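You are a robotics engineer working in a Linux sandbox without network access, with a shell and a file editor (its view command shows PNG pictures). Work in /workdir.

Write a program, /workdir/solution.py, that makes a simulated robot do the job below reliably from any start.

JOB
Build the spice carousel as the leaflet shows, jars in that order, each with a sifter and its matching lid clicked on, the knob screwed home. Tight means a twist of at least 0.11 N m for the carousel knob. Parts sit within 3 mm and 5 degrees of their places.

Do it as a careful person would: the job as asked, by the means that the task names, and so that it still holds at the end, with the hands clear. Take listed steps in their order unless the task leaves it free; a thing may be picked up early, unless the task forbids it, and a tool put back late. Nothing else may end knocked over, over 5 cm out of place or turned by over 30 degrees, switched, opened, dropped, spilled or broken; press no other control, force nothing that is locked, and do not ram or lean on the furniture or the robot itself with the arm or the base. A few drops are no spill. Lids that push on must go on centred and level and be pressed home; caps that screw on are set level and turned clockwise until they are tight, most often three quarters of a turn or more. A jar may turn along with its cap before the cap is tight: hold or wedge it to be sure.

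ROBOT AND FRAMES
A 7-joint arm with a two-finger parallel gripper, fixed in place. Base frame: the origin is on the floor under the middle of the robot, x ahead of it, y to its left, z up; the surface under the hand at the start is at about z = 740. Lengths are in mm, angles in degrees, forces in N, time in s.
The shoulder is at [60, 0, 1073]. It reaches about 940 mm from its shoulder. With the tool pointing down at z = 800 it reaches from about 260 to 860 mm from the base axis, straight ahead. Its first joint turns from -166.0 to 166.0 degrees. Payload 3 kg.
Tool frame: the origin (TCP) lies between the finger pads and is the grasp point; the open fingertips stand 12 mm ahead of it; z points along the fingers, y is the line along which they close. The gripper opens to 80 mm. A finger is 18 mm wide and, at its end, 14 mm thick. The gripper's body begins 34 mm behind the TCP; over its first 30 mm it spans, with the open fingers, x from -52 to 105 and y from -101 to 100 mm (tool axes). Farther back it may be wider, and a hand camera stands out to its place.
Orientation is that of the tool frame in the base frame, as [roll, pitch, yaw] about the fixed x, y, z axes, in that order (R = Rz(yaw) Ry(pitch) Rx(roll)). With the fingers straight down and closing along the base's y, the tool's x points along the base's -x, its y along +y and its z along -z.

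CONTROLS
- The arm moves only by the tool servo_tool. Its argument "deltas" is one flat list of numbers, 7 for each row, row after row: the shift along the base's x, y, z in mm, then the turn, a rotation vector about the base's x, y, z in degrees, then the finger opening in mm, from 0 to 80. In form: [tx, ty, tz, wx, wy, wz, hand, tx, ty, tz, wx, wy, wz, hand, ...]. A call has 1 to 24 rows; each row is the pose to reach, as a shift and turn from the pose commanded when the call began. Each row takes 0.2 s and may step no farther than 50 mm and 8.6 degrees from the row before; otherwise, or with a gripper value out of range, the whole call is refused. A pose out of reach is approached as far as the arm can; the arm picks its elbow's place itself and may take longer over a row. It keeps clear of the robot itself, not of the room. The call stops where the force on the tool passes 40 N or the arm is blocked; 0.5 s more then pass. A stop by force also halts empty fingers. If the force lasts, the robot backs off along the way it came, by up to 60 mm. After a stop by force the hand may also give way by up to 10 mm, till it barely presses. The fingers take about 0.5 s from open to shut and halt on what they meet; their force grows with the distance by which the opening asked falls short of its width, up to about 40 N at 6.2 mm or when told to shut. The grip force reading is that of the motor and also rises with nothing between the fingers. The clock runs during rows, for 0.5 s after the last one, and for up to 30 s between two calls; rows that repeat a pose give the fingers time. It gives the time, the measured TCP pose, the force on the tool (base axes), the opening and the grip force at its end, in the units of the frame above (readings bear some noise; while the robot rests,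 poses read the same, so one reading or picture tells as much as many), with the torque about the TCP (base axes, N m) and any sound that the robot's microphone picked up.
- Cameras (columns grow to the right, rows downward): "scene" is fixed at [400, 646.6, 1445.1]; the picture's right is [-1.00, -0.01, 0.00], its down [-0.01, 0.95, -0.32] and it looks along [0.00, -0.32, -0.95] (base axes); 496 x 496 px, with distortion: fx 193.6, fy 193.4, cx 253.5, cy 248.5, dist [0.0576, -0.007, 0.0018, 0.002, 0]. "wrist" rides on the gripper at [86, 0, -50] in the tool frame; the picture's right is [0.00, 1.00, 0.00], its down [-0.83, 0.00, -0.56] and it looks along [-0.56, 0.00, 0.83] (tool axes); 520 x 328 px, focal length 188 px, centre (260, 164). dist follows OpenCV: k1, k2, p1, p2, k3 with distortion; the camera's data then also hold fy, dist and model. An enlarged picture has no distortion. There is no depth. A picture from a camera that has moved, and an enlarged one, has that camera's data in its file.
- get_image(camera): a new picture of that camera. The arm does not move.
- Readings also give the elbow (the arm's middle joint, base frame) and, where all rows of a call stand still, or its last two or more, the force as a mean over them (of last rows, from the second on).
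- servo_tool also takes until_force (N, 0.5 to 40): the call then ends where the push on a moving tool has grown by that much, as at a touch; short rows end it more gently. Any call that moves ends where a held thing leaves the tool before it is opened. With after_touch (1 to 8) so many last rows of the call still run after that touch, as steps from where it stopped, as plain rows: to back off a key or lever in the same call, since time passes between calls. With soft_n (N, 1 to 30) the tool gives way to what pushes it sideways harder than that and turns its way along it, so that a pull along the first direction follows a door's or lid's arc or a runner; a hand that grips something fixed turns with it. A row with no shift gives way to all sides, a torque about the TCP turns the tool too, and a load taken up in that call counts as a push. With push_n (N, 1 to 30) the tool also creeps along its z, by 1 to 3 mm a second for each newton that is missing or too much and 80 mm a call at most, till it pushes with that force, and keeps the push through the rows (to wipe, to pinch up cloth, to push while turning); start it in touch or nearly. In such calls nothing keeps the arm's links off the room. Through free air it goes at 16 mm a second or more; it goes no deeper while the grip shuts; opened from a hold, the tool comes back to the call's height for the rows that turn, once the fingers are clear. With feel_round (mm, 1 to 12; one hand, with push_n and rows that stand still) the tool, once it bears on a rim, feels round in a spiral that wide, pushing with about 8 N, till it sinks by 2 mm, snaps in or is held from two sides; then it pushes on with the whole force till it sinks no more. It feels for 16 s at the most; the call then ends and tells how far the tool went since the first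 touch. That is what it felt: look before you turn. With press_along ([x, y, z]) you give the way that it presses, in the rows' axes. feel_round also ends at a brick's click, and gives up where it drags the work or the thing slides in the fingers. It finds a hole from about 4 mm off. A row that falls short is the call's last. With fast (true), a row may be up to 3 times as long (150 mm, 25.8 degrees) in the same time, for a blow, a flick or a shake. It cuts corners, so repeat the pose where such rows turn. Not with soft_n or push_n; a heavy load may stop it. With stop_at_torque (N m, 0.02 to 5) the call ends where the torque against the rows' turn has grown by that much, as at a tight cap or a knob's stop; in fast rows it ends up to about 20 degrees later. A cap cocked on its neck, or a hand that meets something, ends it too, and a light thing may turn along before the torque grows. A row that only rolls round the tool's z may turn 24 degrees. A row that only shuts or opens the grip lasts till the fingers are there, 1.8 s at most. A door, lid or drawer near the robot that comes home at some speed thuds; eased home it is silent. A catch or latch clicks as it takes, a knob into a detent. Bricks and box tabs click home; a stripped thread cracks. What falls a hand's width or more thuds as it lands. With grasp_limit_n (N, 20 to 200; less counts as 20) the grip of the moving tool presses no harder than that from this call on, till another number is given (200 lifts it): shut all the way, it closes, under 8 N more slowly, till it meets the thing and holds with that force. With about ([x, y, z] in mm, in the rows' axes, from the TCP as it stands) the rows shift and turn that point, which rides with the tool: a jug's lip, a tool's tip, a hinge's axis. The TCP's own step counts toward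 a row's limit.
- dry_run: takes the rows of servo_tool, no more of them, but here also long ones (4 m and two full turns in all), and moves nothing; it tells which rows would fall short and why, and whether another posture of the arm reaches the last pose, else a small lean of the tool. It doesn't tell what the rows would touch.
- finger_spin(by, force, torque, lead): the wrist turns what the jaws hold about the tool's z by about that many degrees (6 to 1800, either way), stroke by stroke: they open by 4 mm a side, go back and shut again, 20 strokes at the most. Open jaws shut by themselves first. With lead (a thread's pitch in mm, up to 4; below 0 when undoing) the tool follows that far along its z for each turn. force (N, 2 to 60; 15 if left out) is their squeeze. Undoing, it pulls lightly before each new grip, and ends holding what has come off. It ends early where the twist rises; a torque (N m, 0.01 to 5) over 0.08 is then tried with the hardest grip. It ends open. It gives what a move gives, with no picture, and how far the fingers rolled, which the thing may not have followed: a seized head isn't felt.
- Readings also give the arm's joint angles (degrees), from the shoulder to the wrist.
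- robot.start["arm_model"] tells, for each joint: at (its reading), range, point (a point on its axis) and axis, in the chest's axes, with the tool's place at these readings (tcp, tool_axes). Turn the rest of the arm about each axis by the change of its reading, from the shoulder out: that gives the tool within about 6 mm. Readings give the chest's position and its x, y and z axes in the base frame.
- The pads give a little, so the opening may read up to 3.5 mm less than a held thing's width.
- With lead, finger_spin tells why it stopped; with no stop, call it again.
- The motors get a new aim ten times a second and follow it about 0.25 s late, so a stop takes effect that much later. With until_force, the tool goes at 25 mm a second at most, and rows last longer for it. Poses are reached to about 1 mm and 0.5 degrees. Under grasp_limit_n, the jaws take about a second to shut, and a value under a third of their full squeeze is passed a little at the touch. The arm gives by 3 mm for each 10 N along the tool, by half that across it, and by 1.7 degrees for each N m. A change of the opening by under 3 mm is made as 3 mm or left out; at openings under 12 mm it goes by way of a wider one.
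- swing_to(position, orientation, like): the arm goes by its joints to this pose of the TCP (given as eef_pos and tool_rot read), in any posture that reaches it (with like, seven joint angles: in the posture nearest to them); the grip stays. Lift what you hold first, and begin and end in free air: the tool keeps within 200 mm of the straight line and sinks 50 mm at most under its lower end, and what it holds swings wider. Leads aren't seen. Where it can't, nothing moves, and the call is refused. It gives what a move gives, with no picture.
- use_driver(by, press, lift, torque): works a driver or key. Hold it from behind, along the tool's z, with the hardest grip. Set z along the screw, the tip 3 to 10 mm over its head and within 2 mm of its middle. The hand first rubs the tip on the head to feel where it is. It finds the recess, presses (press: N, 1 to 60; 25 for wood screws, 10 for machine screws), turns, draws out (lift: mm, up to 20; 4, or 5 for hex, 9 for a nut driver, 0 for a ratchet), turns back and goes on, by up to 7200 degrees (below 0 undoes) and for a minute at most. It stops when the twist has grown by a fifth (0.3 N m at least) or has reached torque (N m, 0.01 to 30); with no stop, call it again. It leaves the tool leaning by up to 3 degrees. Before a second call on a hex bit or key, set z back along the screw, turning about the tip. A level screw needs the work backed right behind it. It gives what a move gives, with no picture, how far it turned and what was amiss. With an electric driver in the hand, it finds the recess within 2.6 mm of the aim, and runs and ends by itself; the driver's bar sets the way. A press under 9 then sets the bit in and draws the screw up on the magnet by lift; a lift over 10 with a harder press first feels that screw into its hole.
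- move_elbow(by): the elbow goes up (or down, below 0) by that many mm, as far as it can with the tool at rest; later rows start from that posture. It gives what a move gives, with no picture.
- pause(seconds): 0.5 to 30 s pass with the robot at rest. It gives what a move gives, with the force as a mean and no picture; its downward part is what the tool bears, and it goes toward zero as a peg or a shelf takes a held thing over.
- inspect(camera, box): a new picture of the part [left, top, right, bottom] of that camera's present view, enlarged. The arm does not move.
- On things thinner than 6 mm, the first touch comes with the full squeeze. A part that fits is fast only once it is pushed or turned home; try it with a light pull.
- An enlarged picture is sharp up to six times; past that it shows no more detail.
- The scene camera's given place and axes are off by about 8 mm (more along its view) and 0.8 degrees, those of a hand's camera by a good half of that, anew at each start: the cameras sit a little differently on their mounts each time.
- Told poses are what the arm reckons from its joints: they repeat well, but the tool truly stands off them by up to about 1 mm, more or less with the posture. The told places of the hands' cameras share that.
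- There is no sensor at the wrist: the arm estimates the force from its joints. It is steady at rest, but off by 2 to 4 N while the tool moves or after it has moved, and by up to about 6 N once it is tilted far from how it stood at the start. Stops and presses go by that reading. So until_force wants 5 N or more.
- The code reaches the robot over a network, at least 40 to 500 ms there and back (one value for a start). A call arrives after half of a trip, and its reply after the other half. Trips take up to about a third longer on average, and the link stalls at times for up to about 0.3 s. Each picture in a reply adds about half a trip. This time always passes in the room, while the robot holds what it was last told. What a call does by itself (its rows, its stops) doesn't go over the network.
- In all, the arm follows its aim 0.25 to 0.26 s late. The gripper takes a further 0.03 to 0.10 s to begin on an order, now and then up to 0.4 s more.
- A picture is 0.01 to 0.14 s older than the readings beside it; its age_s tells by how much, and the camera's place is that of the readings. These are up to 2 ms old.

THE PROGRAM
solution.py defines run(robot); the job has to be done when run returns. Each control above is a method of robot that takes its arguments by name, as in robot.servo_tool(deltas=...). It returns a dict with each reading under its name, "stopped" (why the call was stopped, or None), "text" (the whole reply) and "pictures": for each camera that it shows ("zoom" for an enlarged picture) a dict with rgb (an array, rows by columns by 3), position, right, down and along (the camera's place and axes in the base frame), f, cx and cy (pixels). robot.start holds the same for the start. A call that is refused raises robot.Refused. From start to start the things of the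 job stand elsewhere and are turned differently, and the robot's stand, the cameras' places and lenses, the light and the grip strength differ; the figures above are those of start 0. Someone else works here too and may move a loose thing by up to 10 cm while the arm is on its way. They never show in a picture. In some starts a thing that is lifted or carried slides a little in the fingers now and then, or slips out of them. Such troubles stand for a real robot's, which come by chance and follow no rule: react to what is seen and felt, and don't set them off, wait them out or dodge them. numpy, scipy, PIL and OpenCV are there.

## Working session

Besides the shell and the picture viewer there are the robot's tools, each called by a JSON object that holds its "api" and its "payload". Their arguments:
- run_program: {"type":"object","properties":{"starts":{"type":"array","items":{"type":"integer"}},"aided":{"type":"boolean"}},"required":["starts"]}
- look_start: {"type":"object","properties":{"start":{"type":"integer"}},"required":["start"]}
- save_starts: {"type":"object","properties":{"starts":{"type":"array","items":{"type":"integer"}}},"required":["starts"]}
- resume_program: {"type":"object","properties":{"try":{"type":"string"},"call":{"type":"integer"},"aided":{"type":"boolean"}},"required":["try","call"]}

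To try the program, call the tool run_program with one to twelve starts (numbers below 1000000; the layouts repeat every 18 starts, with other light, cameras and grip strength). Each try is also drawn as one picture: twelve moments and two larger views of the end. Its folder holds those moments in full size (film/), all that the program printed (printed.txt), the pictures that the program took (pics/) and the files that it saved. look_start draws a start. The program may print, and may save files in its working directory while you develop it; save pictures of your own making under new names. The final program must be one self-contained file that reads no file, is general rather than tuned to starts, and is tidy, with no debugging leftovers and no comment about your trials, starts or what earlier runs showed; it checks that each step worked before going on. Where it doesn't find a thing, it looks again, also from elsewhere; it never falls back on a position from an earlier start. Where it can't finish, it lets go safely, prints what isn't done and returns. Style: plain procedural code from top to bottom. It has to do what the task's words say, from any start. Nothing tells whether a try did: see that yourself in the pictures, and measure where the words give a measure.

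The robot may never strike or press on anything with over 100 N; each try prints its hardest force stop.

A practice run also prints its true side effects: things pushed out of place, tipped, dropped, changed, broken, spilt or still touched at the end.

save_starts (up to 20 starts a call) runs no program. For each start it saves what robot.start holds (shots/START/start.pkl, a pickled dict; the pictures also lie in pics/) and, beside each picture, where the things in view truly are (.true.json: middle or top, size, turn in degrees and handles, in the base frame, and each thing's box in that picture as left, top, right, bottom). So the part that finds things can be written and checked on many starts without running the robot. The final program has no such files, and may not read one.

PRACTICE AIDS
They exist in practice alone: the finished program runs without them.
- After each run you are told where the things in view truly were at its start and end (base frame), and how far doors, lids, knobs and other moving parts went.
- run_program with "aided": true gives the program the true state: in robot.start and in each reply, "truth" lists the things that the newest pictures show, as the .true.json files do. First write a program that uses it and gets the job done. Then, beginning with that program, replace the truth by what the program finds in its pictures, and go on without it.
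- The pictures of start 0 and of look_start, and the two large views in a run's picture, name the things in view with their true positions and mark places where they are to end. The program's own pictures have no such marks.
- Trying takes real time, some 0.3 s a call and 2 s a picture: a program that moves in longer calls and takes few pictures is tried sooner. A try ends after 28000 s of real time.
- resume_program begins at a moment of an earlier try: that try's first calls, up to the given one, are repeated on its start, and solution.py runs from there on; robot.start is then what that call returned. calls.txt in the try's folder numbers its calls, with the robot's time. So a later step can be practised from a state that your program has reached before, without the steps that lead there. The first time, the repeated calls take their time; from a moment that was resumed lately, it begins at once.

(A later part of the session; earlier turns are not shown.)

```bash
cd /workdir && sed -n 701,1100p core.py; cat devlog.py
```

```text
    Where room or reach are short the hand leans otherwise, stops a little short of the part, or
    stands aside of a low one, which the closing jaws then slide to their middle.
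    """
    shape, foot, options = shape_of(name), things[name][:3], []
    leans = [LEAN[shape]] + [lean for lean in (25, 32, 38, 44, 50, 12, -12, -25) if lean != LEAN[shape]]
    sides = [(0, aside) for aside in (-13, 13) if HEIGHT[shape] < 40 and WIDTH[shape] < 46]
    for short, aside in [(0, 0), (5, 0)] + sides:
        for lean in leans + [0] * (shape not in ("jar", "knob")):
            opening = 80.0 if aside else spread(shape)
            offset = UP * hold_height(shape, lean) - short * level(heading(foot))
            gap, yaw = choose_yaw(foot + offset, lean, opening, posts, aside)
            if gap > 0:
                options.append((gap, yaw, lean, opening, offset + aside * level(yaw + 90)))
            if gap > 6:
                return options[-1][1:]
    return best_of(options)[1:] if options else None


def make_room(robot, name):
    """Moves the loose part away that bars the way to this one."""
    loose = [other for other in STEPS if other != name and other not in room["mounted"]]
    for other in sorted(loose, key=lambda other: apart(things[other], things[name]))[:3]:
        if plan_grip(name, posts_of(name, other)) and plan_grip(other, posts_of(other)):
            pick(robot, other)
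            return set_down(robot, away_from=things[name])
    raise Trouble(f"the hand can't get at the {name}")


def pick(robot, name):
    """Finds a part, also where it has been moved, grips it and lifts it."""
    shape = shape_of(name)
    for _ in range(6):
        known, plan = things[name], plan_grip(name, posts_of(name))
        if not plan:
            make_room(robot, name)
            continue
        yaw, lean, opening, offset = plan
        arm["grip"] = 80.0
        travel(robot, known[:3] + offset + UP * (150 if shape == "deck" else 85), yaw, lean)
        score, seen = locate(look(robot, shape, known, 22), shape, known, 20)
        if score < GOOD_MATCH:
            find_again(robot, name)
            continue
        things[name] = seen
        if apart(seen, known) > 5:
            continue

        arm["grip"] = opening
        follow(robot, (seen[:3] + offset + UP * max(12, HEIGHT[shape] + 24 - offset[2]), yaw, lean))
        score, close = locate(look(robot, shape, seen, 8), shape, seen, 6)
        if score > GOOD_MATCH and apart(close, seen) < 3:
            grasp = close[:3] + offset
            shift(robot, grasp - arm["tcp"], step=4, until_force=9)
            if arm["tcp"][2] < grasp[2] + 2:
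                set_grip(robot, 0)
                foot = (close[:3] - arm["tcp"]) @ arm["axes"] * (1, 0, 1)
                if holding(shape):
                    shift(robot, UP * 20, step=10)
                if holding(shape):
                    arm["load"] = dict(name=name, foot=foot, spin=close[5] - yaw, lean=lean)
                    return
                set_grip(robot, opening)
        rise(robot)
    raise Trouble(f"no grip on the {name}")


def let_go(robot, shape):
    set_grip(robot, WIDTH[shape] + 9)
    if arm["reply"]["opening"] < WIDTH[shape] + 4:
        raise Trouble("the fingers don't open")
    arm["load"] = None
    rise(robot)


def set_down(robot, away_from=SHOULDER):
    """Sets the held part on a free place of the table, where it can be gripped with the lean that mounting needs."""
    name, lean, hold = arm["load"]["name"], arm["load"]["lean"], -foot_offset()[2]
    shape, posts, origin = shape_of(name), posts_of(name), at_height(things[name], TABLE)
    spots = [polar(heading(origin) + turn, radius, TABLE) for turn in range(-60, 61, 3) for radius in range(480, 741, 20)]
    spots = [origin] + [spot for spot in spots if cv2.pointPolygonTest(room["table"], (spot[0], spot[1]), False) > 0]
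    gaps = [clearance(np.array([[*spot, RADIUS[shape]]]), posts) for spot in spots]
    ranked = sorted(zip(gaps, spots), key=lambda pair: 0.05 * apart(pair[1], origin) - min(pair[0], 55))
    for spot in [spot for gap, spot in ranked if gap > 3 and apart(spot, away_from) > 260][:40]:
        gap, yaw = choose_yaw(spot + UP * hold, lean, spread(shape), posts)
        if gap > 7 and choose_yaw(spot + UP * hold_height(shape, LEAN[shape]), LEAN[shape], spread(shape), posts)[0] > 9:
            travel(robot, spot + UP * (hold + 20), yaw, lean)
            touch_down(robot, TABLE + hold - 1)
            things[name] = upright(at_height(arm["tcp"] + foot_offset(), TABLE), arm["load"]["spin"] + yaw)
            return let_go(robot, shape)
    raise Trouble(f"no room to set the {name} down")


def fetch(robot, name):
    """Takes a part with the lean that mounting it needs; one that is hard to get at is first moved."""
    for _ in range(3):
        pick(robot, name)
        if arm["load"]["lean"] == LEAN[shape_of(name)]:
            return
        set_down(robot)
    raise Trouble(f"no fitting grip on the {name}")


def free_hand(robot):
    """After a mishap: sets down what the hand still holds, and goes up."""
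    shift(robot, np.zeros(3))
    if arm["load"]:
        name = arm["load"]["name"]
        if holding(shape_of(name)):
            return set_down(robot)
        things[name] = upright(at_height(arm["tcp"], TABLE))
    arm["load"], arm["grip"] = None, min(arm["reply"]["opening"], 80.0)
    rise(robot)


# ---------------------------------------------------------------- mounting

def seat_of(name):
    """The pose of a part in the carousel."""
    shape, spin = shape_of(name), things["deck"][5]
    foot = at_height(things["base"], TABLE + SEAT[shape])
    if shape in ONTO:
        foot += POCKET_CIRCLE * level(spin + 72 * SPICES.index(name.split()[0]))
    return upright(foot, spin)


def move_carousel(centre, spin):
    """Takes note of where the carousel is and how its deck is turned, with all that is on it."""
    things["base"] = upright(at_height(centre, TABLE))
    if "deck" in room["mounted"]:
        things["deck"][5] = spin
    for name in room["mounted"]:
        things[name] = seat_of(name)


def find_carousel(robot):
    top = "deck" if "deck" in room["mounted"] else "base"
    for turn in (0, -10, 10):
        score, pose = locate(overlook(robot, heading(things[top]) + turn), top, things[top], 115)
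        if score > 0.7 * GOOD_MATCH:
            return move_carousel(pose, pose[5])
    raise Trouble("not found: carousel")


def measure_load(robot, shape):
    """Sees how the part sits in the fingers, and turns the hand until the part is level."""
    for _ in range(3):
        if not holding(shape):
            raise Trouble("it slipped out")
        ahead, side, foot = level(arm["yaw"]), level(arm["yaw"] + 90), foot_offset()
        spin = arm["load"]["spin"] + arm["yaw"]
        view = look(robot, shape, upright(arm["tcp"] + foot), 11)
        guesses = [np.r_[arm["tcp"] + Rotation.from_rotvec(tilt * side, degrees=True).apply(foot), tilt * side[:2], spin]
                   for tilt in range(-12, 13, 3)]
        pose = best_of(scan(view, shape, guess, 9, 0.45, np.array([ahead, UP])) for guess in guesses)[1]
        score, pose = refine(view, shape, pose, [5, 5, 3, 3, 3, 3 * (shape == "deck")], (5, 3, 2, 1.5))
        if score < GOOD_MATCH:
            break
        arm["load"]["foot"] = (pose[:3] - arm["tcp"]) @ arm["axes"]
        tilt = pose[3:5] @ side[:2]
        if abs(tilt) < 2:
            return
        arm["load"]["lean"] = arm["lean"] - tilt
        follow(robot, (arm["tcp"], arm["yaw"], arm["load"]["lean"]))
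    raise Trouble("it sits badly in the fingers")


def line_up(robot, name):
    """Brings the held part's foot just above what it goes onto, measuring both in pictures from one place."""
    shape, seat = shape_of(name), seat_of(name)
    target = ONTO.get(shape, "rod")
    goal = upright(at_height(seat, TABLE + SEAT[target]))
    hold, lean = -foot_offset()[2], arm["load"]["lean"]
    posts = np.array([post for post in posts_of(name) if apart(post, seat) > 8 or post[2] > 30])
    lowest = at_height(seat, max(seat[2] + hold, LOWEST_ON_ROD))
    gap, yaw = choose_yaw(lowest, lean, WIDTH[shape] + 9, posts, enough=12)
    if gap < -2:
        raise Trouble("the hand can't get at its place")
    aside = RADIUS[shape] + (-10 if shape == "knob" else 25)
    travel(robot, at_height(seat, CLEAR + 6 + hold) + level(yaw) * aside, yaw, lean)
    measure_load(robot, shape)

    score, found = locate(look(robot, target, goal, 10), target, goal, 7)
    if score < GOOD_MATCH:
        raise Trouble(f"the {target} isn't where it was")
    if target == "rod":
        move_carousel(found, things["deck"][5])
    else:
        turn = np.cross(goal[:3] - things["base"][:3], found[:3] - goal[:3])[2] / POCKET_CIRCLE ** 2
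        move_carousel(things["base"], things["deck"][5] + np.degrees(turn))
    over = found[:3] + UP * (HEIGHT[target] + 5) - foot_offset()
    shift(robot, at_height(over, arm["tcp"][2]) - arm["tcp"], rest=0)
    shift(robot, over + UP * 3 - arm["tcp"], step=25)
    shift(robot, over - arm["tcp"])


def lower(robot, shape):
    """Lowers the part onto its seat, or as far down the rod as the hand can go. Feels round where it catches."""
    rest = TABLE + SEAT[shape] + THREAD_LENGTH * (shape == "knob")
    floor = max(rest - foot_offset()[2] - 1.5, LOWEST_ON_ROD)
    for _ in range(3):
        if not holding(shape):
            raise Trouble("it slipped out")
        above = touch_down(robot, max(floor, arm["tcp"][2] - 20))
        if above < 2 and arm["tcp"][2] > floor + 2:
            touch_down(robot, floor, step=5, force=9)
        if arm["tcp"][2] < floor + 4.5:
            return
        shift(robot, np.zeros(3), rest=3, push_n=8, feel_round=3, press_along=[0, 0, -1])
    raise Trouble("it doesn't go on")


def click_lid(robot):
    """Presses the held lid, harder each time, until it snaps on."""
    for force in (20, 28, 35):
        if not arm["snapped"]:
            touch_down(robot, arm["tcp"][2] - 25, step=1.5, force=force)
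    if not arm["snapped"]:
        raise Trouble("it doesn't click on")


def screw_knob(robot):
    """Turns the knob down its thread until it is tight."""
    for _ in range(5):
        reply = take(robot.finger_spin(by=720, force=15, torque=KNOB_TORQUE, lead=THREAD_PITCH))
        if "torque" in (reply["stopped"] or ""):
            return
    raise Trouble("it doesn't get tight")


def put_on(robot, name):
    shape = shape_of(name)
    fetch(robot, name)
    arm["snapped"] = False
    line_up(robot, name)
    lower(robot, shape)
    if shape == "lid":
        click_lid(robot)
    if shape == "knob":
        screw_knob(robot)
    things[name] = upright(at_height(seat_of(name), TABLE + SEAT[shape]), arm["load"]["spin"] + arm["yaw"])
    let_go(robot, shape)


def in_place(robot, name):
    """Looks whether the part sits in its place."""
    shape, seat = shape_of(name), seat_of(name)
    tcp = at_height(seat, max(CLEAR + 15, seat[2] + HOLD[shape] + 70))
    yaw = choose_yaw(tcp, LEAN[shape], 80, posts_of(name))[1]
    arm["grip"] = 80.0
    travel(robot, tcp, yaw, LEAN[shape])
    score, pose = locate(look(robot, shape, seat, 10), shape, seat, 5)
    if score < GOOD_MATCH or apart(pose, seat) > 3:
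        return False
    things[name] = pose
    return True


def mount(robot, name):
    for _ in range(5):
        try:
            put_on(robot, name)
            if in_place(robot, name):
                return room["mounted"].append(name)
            print(f"{name}: it isn't in its place")
        except Trouble as trouble:
            print(f"{name}: {trouble}")
            free_hand(robot)
        find_carousel(robot)
    raise Trouble(f"the {name} can't be mounted")


def begin(robot):
    things.clear()
    room.update(leaflet=None, mounted=[])
    arm.update(grip=80.0, load=None, snapped=False)
    take(robot.start)
    view = make_view(robot.start["pictures"]["wrist"])
    arm["lens"] = dict(f=view["f"], centre=view["centre"], size=view["size"],
                       place=(view["place"] - arm["tcp"]) @ arm["axes"], axes=arm["axes"].T @ view["axes"])
    arm["camera error"] = np.zeros(7)
    arm["model"] = {key: np.array(value) for key, value in robot.start["arm_model"].items()}


def run(robot):
    begin(robot)
    try:
        survey(robot)
        for name in STEPS:
            mount(robot, name)
        shift(robot, UP * 80)
        print("The carousel is built.")
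    except (Trouble, robot.Refused) as trouble:
        left = [name for name in STEPS if name not in room["mounted"]]
        print(f"Stopped: {trouble}. Not done: {', '.join(left)}.")
        free_hand(robot)


# ---- development logging (not part of the final program)
import traceback, time as _time
_log = open('log.txt', 'w')
def L(*a):
    print(f"{arm.get('reply',{}).get('time',0):6.1f} c{_calls[0]:<4d}", *a, file=_log, flush=True)
_calls = [0]; _pics = [0]
def _r(x, n=1): return np.round(np.asarray(x, float), n).tolist()
_take = take
def take(reply):
    _take(reply)
    extra = [l[:110] for l in reply['text'].split('\n') if l.startswith(('stopped', 'heard', 'felt', 'fingers rolled', 'the '))]
    if extra: L('   !', _r(arm['tcp']), 'F', reply['wrist_force'], 'open', reply['opening'], extra)
    return reply
class _Robot:
    def __init__(s, r): s._r = r
    def __getattr__(s, k):
        v = getattr(s._r, k)
        if k in ('start', 'Refused'): return v
        def f(**kw):
            _calls[0] += 1
            out = v(**kw)
            if k == 'move_elbow': L('   elbow', arm['reply']['joint angles'], '->', out['joint angles'], _r(np.array(out['eef_pos']) - arm['tcp']))
            return out
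        return f
def _wrap(name, before=None, after=None):
    g = globals()[name]
    def f(*a, **k):
        if before: before(*a, **k)
        out = g(*a, **k)
        if after: after(out, *a, **k)
        return out
    globals()[name] = f
_quiet = [False]
_wrap('search', lambda *a: _quiet.__setitem__(0, True), lambda o, v, n: (_quiet.__setitem__(0, False), L('search', len(v), {m: _r(things[m][:2], 0) if m in things else None for m in n})))
_wrap('locate', None, lambda o, v, sh, p, span: _quiet[0] or L('   see', sh, span, 'score %.2f' % o[0], 'd', _r((o[1] - p)[[0, 1, 5]], 2)))
_wrap('refine', None, lambda o, v, sh, p, sl, *w: w and L('   held', sh, 'score %.2f' % o[0], 'd', _r((o[1][:3] - arm['tcp'] - foot_offset()) @ attitude(arm['yaw'], 0) * (-1, 1, -1), 2), 'tilt', _r(np.r_[o[1][3:5], 0] @ attitude(arm['yaw'], 0))[:2]))
_wrap('calibrate', None, lambda o, r: L('calib', _r(arm['camera error'], 2)))
_wrap('find_leaflet', None, lambda o, r: L('leaflet', _r(o[0], 0), _r(o[1][1], 2)))
_wrap('plan_grip', None, lambda o, n, p: L('pick', n, _r(things[n][:3], 0), 'r%.0f' % reach(things[n]), o and ('turn %.0f lean %.0f' % (o[0] - heading(things[n]), o[1]), _r(o[3]))))
_wrap('touch_down', None, lambda o, r, z, *a, **k: L('   down left %.1f' % o, 'foot %.1f' % (arm['tcp'][2] + foot_offset()[2] - TABLE), 'F', arm['reply']['wrist_force'], 'open', arm['reply']['opening']))
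_wrap('line_up', None, lambda o, r, n: L('   over turn %.0f lean %.1f' % (arm['yaw'] - heading(arm['tcp']), arm['lean']), 'F', arm['reply']['wrist_force'], 'open', arm['reply']['opening']))
_wrap('set_down', lambda *a, **k: L('set_down', arm['load']['name']))
_wrap('free_hand', lambda r: L('TROUBLE', traceback.format_exc().strip().split('\n')[-1], [l.split()[-1] for l in traceback.format_exc().split('\n') if l.startswith('  File') and not l.endswith(' f')], _r(arm['tcp']), arm['reply']['opening']))
_wrap('in_place', None, lambda o, r, n: L('PLACED' if o else 'NOT PLACED', n))
_run = run
def run(robot):
    _run(_Robot(robot))
    L('END', len(room['mounted']), {n: _r(things[n][:2]) for n in ('base',) if n in things})
```

```bash
cd /workdir && ls runs/040_start40; for s in 40 43; do echo == $s; grep -n -B14 -A3 TROUBLE runs/040_start$s/log.txt | cut -c1-260 | head -60; done
```

```text
calls.txt
film
film.png
log.txt
pics
printed.txt
solution.py
== 40
34- 139.6 c79      over turn 98 lean 38.0 F [-0.6, 0.0, 0.9] open 27.7
35- 142.5 c80      down left 0.3 foot 166.7 F [-0.2, 0.1, -0.3] open 27.7
36- 147.7 c81      down left -0.4 foot 56.7 F [-0.2, -0.1, 0.8] open 27.7
37- 152.4 c85      see deck 5 score 0.86 d [0.47, 0.89, -1.22]
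38- 152.4 c85   PLACED deck
39- 152.4 c85   pick sage jar [756.0, 547.0, 740.0] r885 ('turn 165 lean 32', [0.0, 0.0, 58.0])
40- 157.8 c88      see jar 20 score 0.58 d [-0.64, -0.58, 0.0]
41- 159.4 c90      see jar 6 score 0.62 d [-0.02, -0.12, 0.0]
42- 166.0 c93   set_down sage jar
43- 168.9 c95      elbow [15.7, 30.5, 30.5, 102.3, -42.8, 23.7, -142.6] -> [21.5, 28.9, 23.9, 102.9, -36.8, 21.7, -146.1] [0.1, 0.4, -0.1]
44- 174.9 c97      down left 1.1 foot 0.1 F [-0.5, -2.1, 0.7] open 43.4
45- 178.5 c99   pick sage jar [590.0, 515.0, 740.0] r739 ('turn 172 lean 25', [0.0, 0.0, 58.0])
46- 181.1 c102     see jar 20 score 0.58 d [0.65, -0.57, 0.0]
47- 182.8 c104     see jar 6 score 0.62 d [0.31, 0.24, 0.0]
48: 197.2 c109  TROUBLE <run_path>.Trouble: the move ended early (out of reach) ['mount', 'put_on', 'line_up', 'travel', 'follow'] [434.3, 587.5, 1005.1] 43.4
49- 198.3 c110  set_down sage jar
50- 206.8 c113     down left 0.5 foot -0.5 F [-0.5, -0.4, 2.3] open 43.4
51- 212.8 c117     see deck 115 score 0.85 d [0.31, 0.04, -0.06]
52- 212.8 c117  pick sage jar [590.0, 515.0, 740.0] r739 ('turn 105 lean 25', [0.0, 0.0, 58.0])
53- 217.8 c120     see jar 20 score 0.64 d [0.13, 0.38, 0.0]
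54- 219.5 c122     see jar 6 score 0.63 d [0.15, -0.45, 0.0]
55: 230.7 c126  TROUBLE <run_path>.Trouble: the move ended early (out of reach) ['mount', 'put_on', 'line_up', 'travel', 'follow'] [434.1, 588.5, 1004.6] 43.9
56- 231.7 c127  set_down sage jar
57- 241.2 c130     ! [590.5, 515.1, 798.4] F [-1.7, -0.8, 1.8] open 43.9 ['stopped in row 12: the force on the tool changed by as much as was asked; the commanded pose now lies on the r']
58- 241.2 c130     down left 0.7 foot -0.3 F [-1.7, -0.8, 1.8] open 43.9
59- 247.4 c134     see deck 115 score 0.85 d [-0.39, -0.02, 0.03]
60- 247.4 c134  pick sage jar [591.0, 515.0, 740.0] r740 ('turn 105 lean 25', [0.0, 0.0, 58.0])
61- 252.4 c137     see jar 20 score 0.65 d [0.55, 2.01, 0.0]
62- 254.1 c139     see jar 6 score 0.63 d [-0.1, -0.14, 0.0]
63: 265.9 c143  TROUBLE <run_path>.Trouble: the move ended early (out of reach) ['mount', 'put_on', 'line_up', 'travel', 'follow'] [433.6, 587.5, 1004.4] 43.6
64- 266.9 c144  set_down sage jar
65- 274.6 c147     down left 0.9 foot -0.1 F [-2.2, -1.5, 1.8] open 43.6
66- 280.8 c151     see deck 115 score 0.85 d [0.07, 0.26, -0.01]
67- 280.8 c151  pick sage jar [591.0, 516.0, 740.0] r740 ('turn 105 lean 25', [0.0, 0.0, 58.0])
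68- 286.0 c154     see jar 20 score 0.64 d [-0.24, 0.29, 0.0]
69- 287.7 c156     see jar 6 score 0.62 d [0.34, 0.04, 0.0]
70: 298.9 c160  TROUBLE <run_path>.Trouble: the move ended early (out of reach) ['mount', 'put_on', 'line_up', 'travel', 'follow'] [433.7, 588.6, 1003.1] 43.0
71- 299.9 c161  set_down sage jar
72- 307.7 c164     down left 1.1 foot 0.1 F [-0.4, -0.3, 2.7] open 43.0
73- 313.6 c168     see deck 115 score 0.87 d [0.08, -0.44, 0.04]
74- 313.6 c168  pick sage jar [592.0, 516.0, 740.0] r741 ('turn 105 lean 25', [0.0, 0.0, 58.0])
75- 318.6 c171     see jar 20 score 0.66 d [-0.26, -0.21, 0.0]
76- 320.3 c173     see jar 6 score 0.62 d [-0.1, -0.35, 0.0]
77: 331.6 c177  TROUBLE <run_path>.Trouble: the move ended early (out of reach) ['mount', 'put_on', 'line_up', 'travel', 'follow'] [434.3, 589.4, 1003.2] 43.6
78- 332.6 c178  set_down sage jar
79- 340.4 c181     down left 1.0 foot 0.0 F [-1.1, -1.2, 1.5] open 43.6
80- 346.5 c185     see deck 115 score 0.86 d [-0.03, 0.2, -0.03]
81: 346.5 c185  TROUBLE <run_path>.Trouble: the sage jar can't be mounted ['run', 'mount'] [332.4, 568.4, 1049.7] 79.6
82- 350.1 c187  END 2 {'base': [376.5, 557.7]}
== 43
5-  32.7 c26   search 11 {'base': [735.0, -146.0], 'deck': [516.0, 4.0]}
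6-  42.3 c29      see deck 22 score 0.77 d [-3.14, 6.39, -0.05]
7-  46.3 c31      see deck 22 score 0.78 d [1.93, 6.78, -0.11]
8-  52.3 c33      see deck 22 score 0.73 d [-4.05, 1.33, -0.02]
9-  56.7 c35      see deck 22 score 0.75 d [-0.15, -0.52, 0.07]
10-  59.7 c37      elbow [32.8, -10.3, -32.3, 132.4, -9.7, 46.7, -164.1] -> [32.7, -10.4, -32.3, 132.5, -9.8, 46.6, -164.0] [-0.2, -0.3, -0.1]
11-  60.7 c38      see deck 22 score 0.76 d [1.48, -1.53, 0.36]
12-  60.7 c38   calib [-2.6, 1.82, -5.11, -0.08, -0.2, 0.44, -0.83]
13-  68.4 c41      elbow [19.1, 2.2, -31.4, 124.1, 1.1, 54.0, -0.6] -> [19.1, 2.2, -31.4, 124.1, 1.1, 54.0, -0.6] [0.0, 0.2, 0.0]
14-  69.4 c42   leaflet [862.0, -58.0, 740.0] [0.5, -0.03, 0.87]
15-  69.4 c42   search 11 {'ring': [530.0, 169.0], 'sage jar': [650.0, -472.0], 'paprika jar': [788.0, -463.0], 'turmeric jar': [369.0, -177.0], 'garlic jar': [646.0, -688.0], 'pepper jar': [533.0, -511.0], 'sage sifter': [579.0, -315.0], 'paprika sifter': [67
16-  69.4 c42   pick ring [530.0, 169.0, 740.0] r499 ('turn 0 lean 38', [0.0, 0.0, 17.0])
17-  92.0 c45      see ring 20 score 0.92 d [-0.37, 0.27, 0.0]
18-  93.7 c47      see ring 6 score 0.72 d [-0.77, 0.06, 0.0]
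19: 103.2 c51   TROUBLE <run_path>.Trouble: the move ended early (out of reach) ['mount', 'put_on', 'line_up', 'travel', 'follow'] [754.9, -109.6, 963.7] 48.6
20- 104.3 c52   set_down ring
21- 112.4 c55      down left 0.9 foot -0.1 F [-0.9, -0.4, 1.4] open 48.6
22- 119.1 c59      elbow [26.3, 22.4, -29.9, 97.5, -23.7, 71.0, -70.6] -> [26.3, 22.4, -29.9, 97.4, -23.7, 71.0, -70.6] [0.0, 0.0, 0.1]
--
34- 153.1 c81   PLACED ring
35- 153.1 c81   pick deck [515.0, 7.0, 740.0] r455 ('turn 75 lean 38', [0.0, 0.0, 36.0])
36- 157.1 c84      see deck 20 score 0.94 d [0.06, 0.05, -0.0]
37- 159.5 c86      see deck 6 score 0.85 d [-0.65, -0.17, 0.04]
38- 168.7 c91      held deck score 0.82 d [0.17, -0.14, -1.19] tilt [0.5, 0.1]
39- 168.7 c92      see rod 7 score 0.56 d [0.02, -0.19, 0.0]
40- 173.6 c95      over turn 90 lean 38.1 F [-0.8, 0.2, -2.4] open 26.6
41- 176.5 c96      down left 0.0 foot 166.7 F [-0.5, 1.1, -2.8] open 26.6
42- 182.0 c97      down left -0.2 foot 55.8 F [-0.7, 0.6, -2.4] open 26.6
43- 186.8 c101     see deck 5 score 0.89 d [0.19, -0.23, 0.07]
44- 186.8 c101  PLACED deck
45- 186.8 c101  pick sage jar [650.0, -472.0, 740.0] r756 ('turn 128 lean 25', [0.0, 0.0, 58.0])
46- 191.9 c104     see jar 20 score 0.67 d [2.11, -1.76, 0.0]
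47- 193.7 c106     see jar 6 score 0.57 d [0.04, -0.5, 0.0]
48: 205.0 c110  TROUBLE <run_path>.Trouble: the move ended early (out of reach) ['mount', 'put_on', 'line_up', 'travel', 'follow'] [799.5, -113.6, 1004.0] 43.4
49- 206.1 c111  set_down sage jar
50- 214.2 c114     down left 1.4 foot 0.4 F [-0.5, 0.9, 0.4] open 43.4
51- 221.4 c118     see deck 115 score 0.83 d [0.29, -0.16, -0.03]
52- 221.4 c118  pick sage jar [652.0, -474.0, 740.0] r758 ('turn 135 lean 25', [0.0, 0.0, 58.0])
53- 227.3 c121     see jar 20 score 0.65 d [0.7, 0.81, 0.0]
54- 229.1 c123     see jar 6 score 0.57 d [-0.23, -0.41, 0.0]
55: 240.4 c127  TROUBLE <run_path>.Trouble: the move ended early (out of reach) ['mount', 'put_on', 'line_up', 'travel', 'follow'] [800.5, -113.9, 1002.8] 43.0
56- 241.5 c128  set_down sage jar
57- 249.8 c131     down left 1.4 foot 0.4 F [-0.4, 0.8, 0.3] open 43.0
58- 256.5 c135     see deck 115 score 0.84 d [-0.32, -0.07, -0.0]
59- 256.5 c135  pick sage jar [653.0, -473.0, 740.0] r758 ('turn 135 lean 25', [0.0, 0.0, 58.0])
60- 262.4 c138     see jar 20 score 0.63 d [1.02, 1.04, 0.0]
61- 264.3 c140     see jar 6 score 0.57 d [0.21, -0.31, 0.0]
62: 275.9 c144  TROUBLE <run_path>.Trouble: the move ended early (out of reach) ['mount', 'put_on', 'line_up', 'travel', 'follow'] [801.9, -114.6, 1004.4] 43.8
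63- 277.1 c145  set_down sage jar
64- 285.0 c148     down left 1.3 foot 0.3 F [-0.5, -0.5, -0.9] open 43.8
65- 292.0 c152     see deck 115 score 0.83 d [0.33, -0.15, 0.01]
66- 292.0 c152  pick sage jar [655.0, -472.0, 740.0] r759 ('turn 135 lean 25', [0.0, 0.0, 58.0])
67- 297.9 c155     see jar 20 score 0.63 d [0.71, 0.5, 0.0]
68- 299.7 c157     see jar 6 score 0.60 d [0.17, -0.6, 0.0]
69: 311.2 c161  TROUBLE <run_path>.Trouble: the move ended early (out of reach) ['mount', 'put_on', 'line_up', 'travel', 'follow'] [801.1, -114.3, 1003.0] 43.8
70- 312.3 c162  set_down sage jar
71- 320.4 c165     down left 1.5 foot 0.5 F [-1.2, 0.3, 1.8] open 43.8
72- 327.2 c169     see deck 115 score 0.83 d [-0.1, 0.2, 0.02]
73- 327.2 c169  pick sage jar [655.0, -471.0, 740.0] r759 ('turn 98 lean 25', [0.0, 0.0, 58.0])
74- 333.2 c172     see jar 20 score 0.66 d [1.09, 0.67, 0.0]
```

```bash
cd /workdir && for s in 45; do echo == $s; cut -c1-260 runs/040_start$s/log.txt | grep -v search | head -70; done
```

```text
== 45
   3.6 c2       elbow [-15.1, 27.3, -48.1, 98.1, -14.9, 68.7, -76.1] -> [-23.3, 24.1, -37.8, 97.8, -20.5, 69.9, -72.5] [0.3, 0.0, 0.1]
   6.9 c5       elbow [-13.9, 22.3, -31.2, 98.0, -23.3, 70.3, -70.8] -> [-13.9, 22.3, -31.1, 98.0, -23.2, 70.3, -70.8] [0.0, 0.0, 0.1]
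  28.1 c24      elbow [69.1, 22.6, 30.1, 95.8, -44.3, 80.2, -59.0] -> [69.0, 22.6, 30.1, 95.8, -44.2, 80.2, -59.0] [0.4, -0.2, -0.2]
  37.8 c27      see deck 22 score 0.84 d [-4.76, -0.63, -0.06]
  41.8 c29      see deck 22 score 0.75 d [-6.67, 3.61, 0.94]
  47.9 c31      see deck 22 score 0.80 d [0.04, -1.26, -0.17]
  52.3 c33      see deck 22 score 0.82 d [1.93, 1.97, -0.19]
  54.9 c35      elbow [1.4, 24.4, 29.5, 92.2, -16.2, 57.2, -161.3] -> [1.4, 24.4, 29.5, 92.3, -16.3, 57.0, -161.2] [-0.1, 0.0, 0.1]
  55.9 c36      see deck 22 score 0.81 d [-0.82, 2.98, -0.1]
  55.9 c36   calib [4.82, 2.86, -2.56, -0.07, -0.75, 1.49, -0.62]
  63.7 c39   leaflet [876.0, 46.0, 740.0] [0.5, -0.02, 0.87]
  63.7 c39   pick ring [410.0, 195.0, 740.0] r401 ('turn 90 lean 38', [0.0, 0.0, 17.0])
  87.3 c42      see ring 20 score 0.85 d [2.8, -4.49, 0.0]
  87.3 c42   pick ring [413.0, 191.0, 740.0] r401 ('turn 90 lean 38', [0.0, 0.0, 17.0])
  91.0 c45      see ring 20 score 0.83 d [0.0, 0.34, 0.0]
  92.7 c47      see ring 6 score 0.62 d [-0.08, -0.44, 0.0]
 101.7 c52      held ring score 0.88 d [1.08, 2.0, -1.93] tilt [0.2, -0.8]
 101.7 c53      see rod 7 score 0.69 d [-4.53, 1.02, 0.0]
 106.8 c56      over turn 113 lean 38.0 F [1.1, 0.9, -2.4] open 51.0
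 109.7 c57      down left -0.3 foot 166.5 F [1.4, -0.4, -2.7] open 51.0
 114.4 c58      down left -0.3 foot 74.0 F [0.3, -1.5, -3.3] open 51.0
 119.0 c62      see ring 5 score 0.85 d [2.29, 0.1, 0.0]
 119.0 c62   PLACED ring
 119.0 c62   pick deck [676.0, 313.0, 740.0] r691 ('turn 90 lean 38', [0.0, 0.0, 36.0])
 123.2 c65      see deck 20 score 0.90 d [1.62, -0.33, 0.09]
 125.7 c67      see deck 6 score 0.83 d [-0.78, -0.7, -0.04]
 134.9 c72      held deck score 0.76 d [0.31, 1.52, -0.63] tilt [0.9, 0.1]
 134.9 c73      see rod 7 score 0.62 d [-0.78, -0.45, 0.0]
 141.3 c76      over turn 113 lean 38.0 F [0.4, -1.4, -4.4] open 27.5
 144.2 c77      down left 0.4 foot 167.1 F [2.9, 1.7, -2.9] open 27.5
 149.6 c78      ! [621.3, 22.6, 839.1] F [0.3, 0.1, -4.0] open 27.5 ['stopped in row 24: the force on the tool changed by as much as was asked; the commanded pose now lies on the r']
 149.6 c78      down left 5.6 foot 61.3 F [0.3, 0.1, -4.0] open 27.5
 168.0 c79      ! [616.8, 25.7, 825.2] F [-0.7, 1.1, 2.4] open 26.7 ['the tool went since the first touch: [-4.9, 2.7, -0.5]']
 169.9 c80      down left -3.4 foot 52.3 F [-0.5, 1.3, -6.7] open 26.7
 174.8 c84      see deck 5 score 0.85 d [-1.43, 3.48, -10.62]
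 174.8 c84   NOT PLACED deck
 177.2 c86      see base 115 score 0.37 d [-14.49, 5.41, 0.0]
 177.2 c86   pick deck [619.0, 22.0, 768.0] r559 ('turn 30 lean 50', [-5.0, -0.2, 36.0])
 180.5 c88      see deck 20 score 0.87 d [-2.93, 3.33, -10.37]
 183.0 c90      see deck 6 score 0.75 d [-0.67, 1.41, -0.22]
 185.7 c91      ! [611.1, 25.1, 820.1] F [0.3, 3.7, -3.0] open 37.7 ['stopped in row 6: the force on the tool changed by as much as was asked; the commanded pose now lies on the ro']
 187.6 c92   pick deck [616.0, 25.0, 768.0] r556 ('turn 52 lean 50', [0.0, 0.0, 36.0])
 189.5 c94      see deck 20 score 0.85 d [0.53, -0.15, -0.03]
 191.9 c96      see deck 6 score 0.71 d [-1.2, 0.78, -0.1]
 194.4 c97      ! [616.4, 25.2, 824.0] F [0.3, 1.8, -3.6] open 37.7 ['stopped in row 5: the force on the tool changed by as much as was asked; the commanded pose now lies on the ro']
 196.3 c98   pick deck [616.0, 25.0, 768.0] r557 ('turn 22 lean 50', [-5.0, -0.2, 36.0])
 198.2 c100     see deck 20 score 0.88 d [-0.8, 0.22, 0.05]
 200.7 c102     see deck 6 score 0.75 d [-0.3, 1.47, -0.16]
 203.3 c103     ! [610.9, 25.7, 820.5] F [0.7, 3.0, -1.9] open 38.6 ['stopped in row 6: the force on the tool changed by as much as was asked; the commanded pose now lies on the ro']
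 205.3 c104  pick deck [616.0, 25.0, 768.0] r556 ('turn 52 lean 50', [0.0, 0.0, 36.0])
 207.4 c106     see deck 20 score 0.85 d [0.75, -0.16, -0.04]
 209.8 c108     see deck 6 score 0.72 d [-1.48, 0.66, -0.13]
 212.3 c109     ! [615.5, 24.8, 823.9] F [0.5, 2.6, -3.4] open 38.0 ['stopped in row 5: the force on the tool changed by as much as was asked; the commanded pose now lies on the ro']
 214.2 c110  pick deck [616.0, 25.0, 768.0] r557 ('turn 22 lean 50', [-5.0, -0.2, 36.0])
 216.3 c112     see deck 20 score 0.87 d [-0.77, 0.1, 0.05]
 218.7 c114     see deck 6 score 0.72 d [-0.55, 1.71, -0.02]
 221.4 c115     ! [611.3, 26.1, 820.5] F [2.8, 4.0, -2.8] open 38.3 ['stopped in row 6: the force on the tool changed by as much as was asked; the commanded pose now lies on the ro']
 223.3 c116  pick deck [615.0, 25.0, 768.0] r556 ('turn 52 lean 50', [0.0, 0.0, 36.0])
 225.4 c118     see deck 20 score 0.86 d [0.89, -0.05, -0.11]
 227.8 c120     see deck 6 score 0.72 d [-1.48, 0.77, -0.15]
 230.4 c121     ! [615.5, 24.4, 824.0] F [1.8, 2.2, -3.1] open 38.3 ['stopped in row 5: the force on the tool changed by as much as was asked; the commanded pose now lies on the ro']
 232.3 c122  TROUBLE <run_path>.Trouble: no grip on the deck ['mount', 'put_on', 'fetch', 'pick'] [615.6, 25.0, 955.0] 38.3
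 236.8 c126     see base 115 score 0.41 d [-0.86, -2.8, 0.0]
 236.8 c126  pick deck [616.0, 25.0, 768.0] r557 ('turn 45 lean 50', [-5.0, -0.2, 36.0])
 239.9 c128     see deck 20 score 0.86 d [-0.24, -0.26, 0.09]
 242.3 c130     see deck 6 score 0.70 d [-1.19, 1.18, -0.11]
 245.1 c131     ! [611.3, 24.6, 820.2] F [0.9, 3.1, -2.4] open 38.0 ['stopped in row 6: the force on the tool changed by as much as was asked; the commanded pose now lies on the ro']
 247.1 c132  pick deck [616.0, 25.0, 768.0] r557 ('turn 45 lean 50', [-5.0, -0.2, 36.0])
 248.9 c134     see deck 20 score 0.86 d [-0.11, 0.15, -0.01]
 251.2 c136     see deck 6 score 0.72 d [-1.2, 1.15, -0.12]
```

```bash
cd /workdir; sed -n 100,112p runs/040_start40/calls.txt | cut -c1-300
```

```text
100 179.7 s servo_tool
101 181.1 s servo_tool
102 181.3 s inspect
103 182.8 s servo_tool
104 182.9 s inspect
105 186.3 s servo_tool
106 187.8 s servo_tool
107 189.1 s servo_tool
108 194.9 s servo_tool
109 197.2 s servo_tool
110 198.3 s servo_tool
111 201.8 s servo_tool
112 203.7 s servo_tool
```

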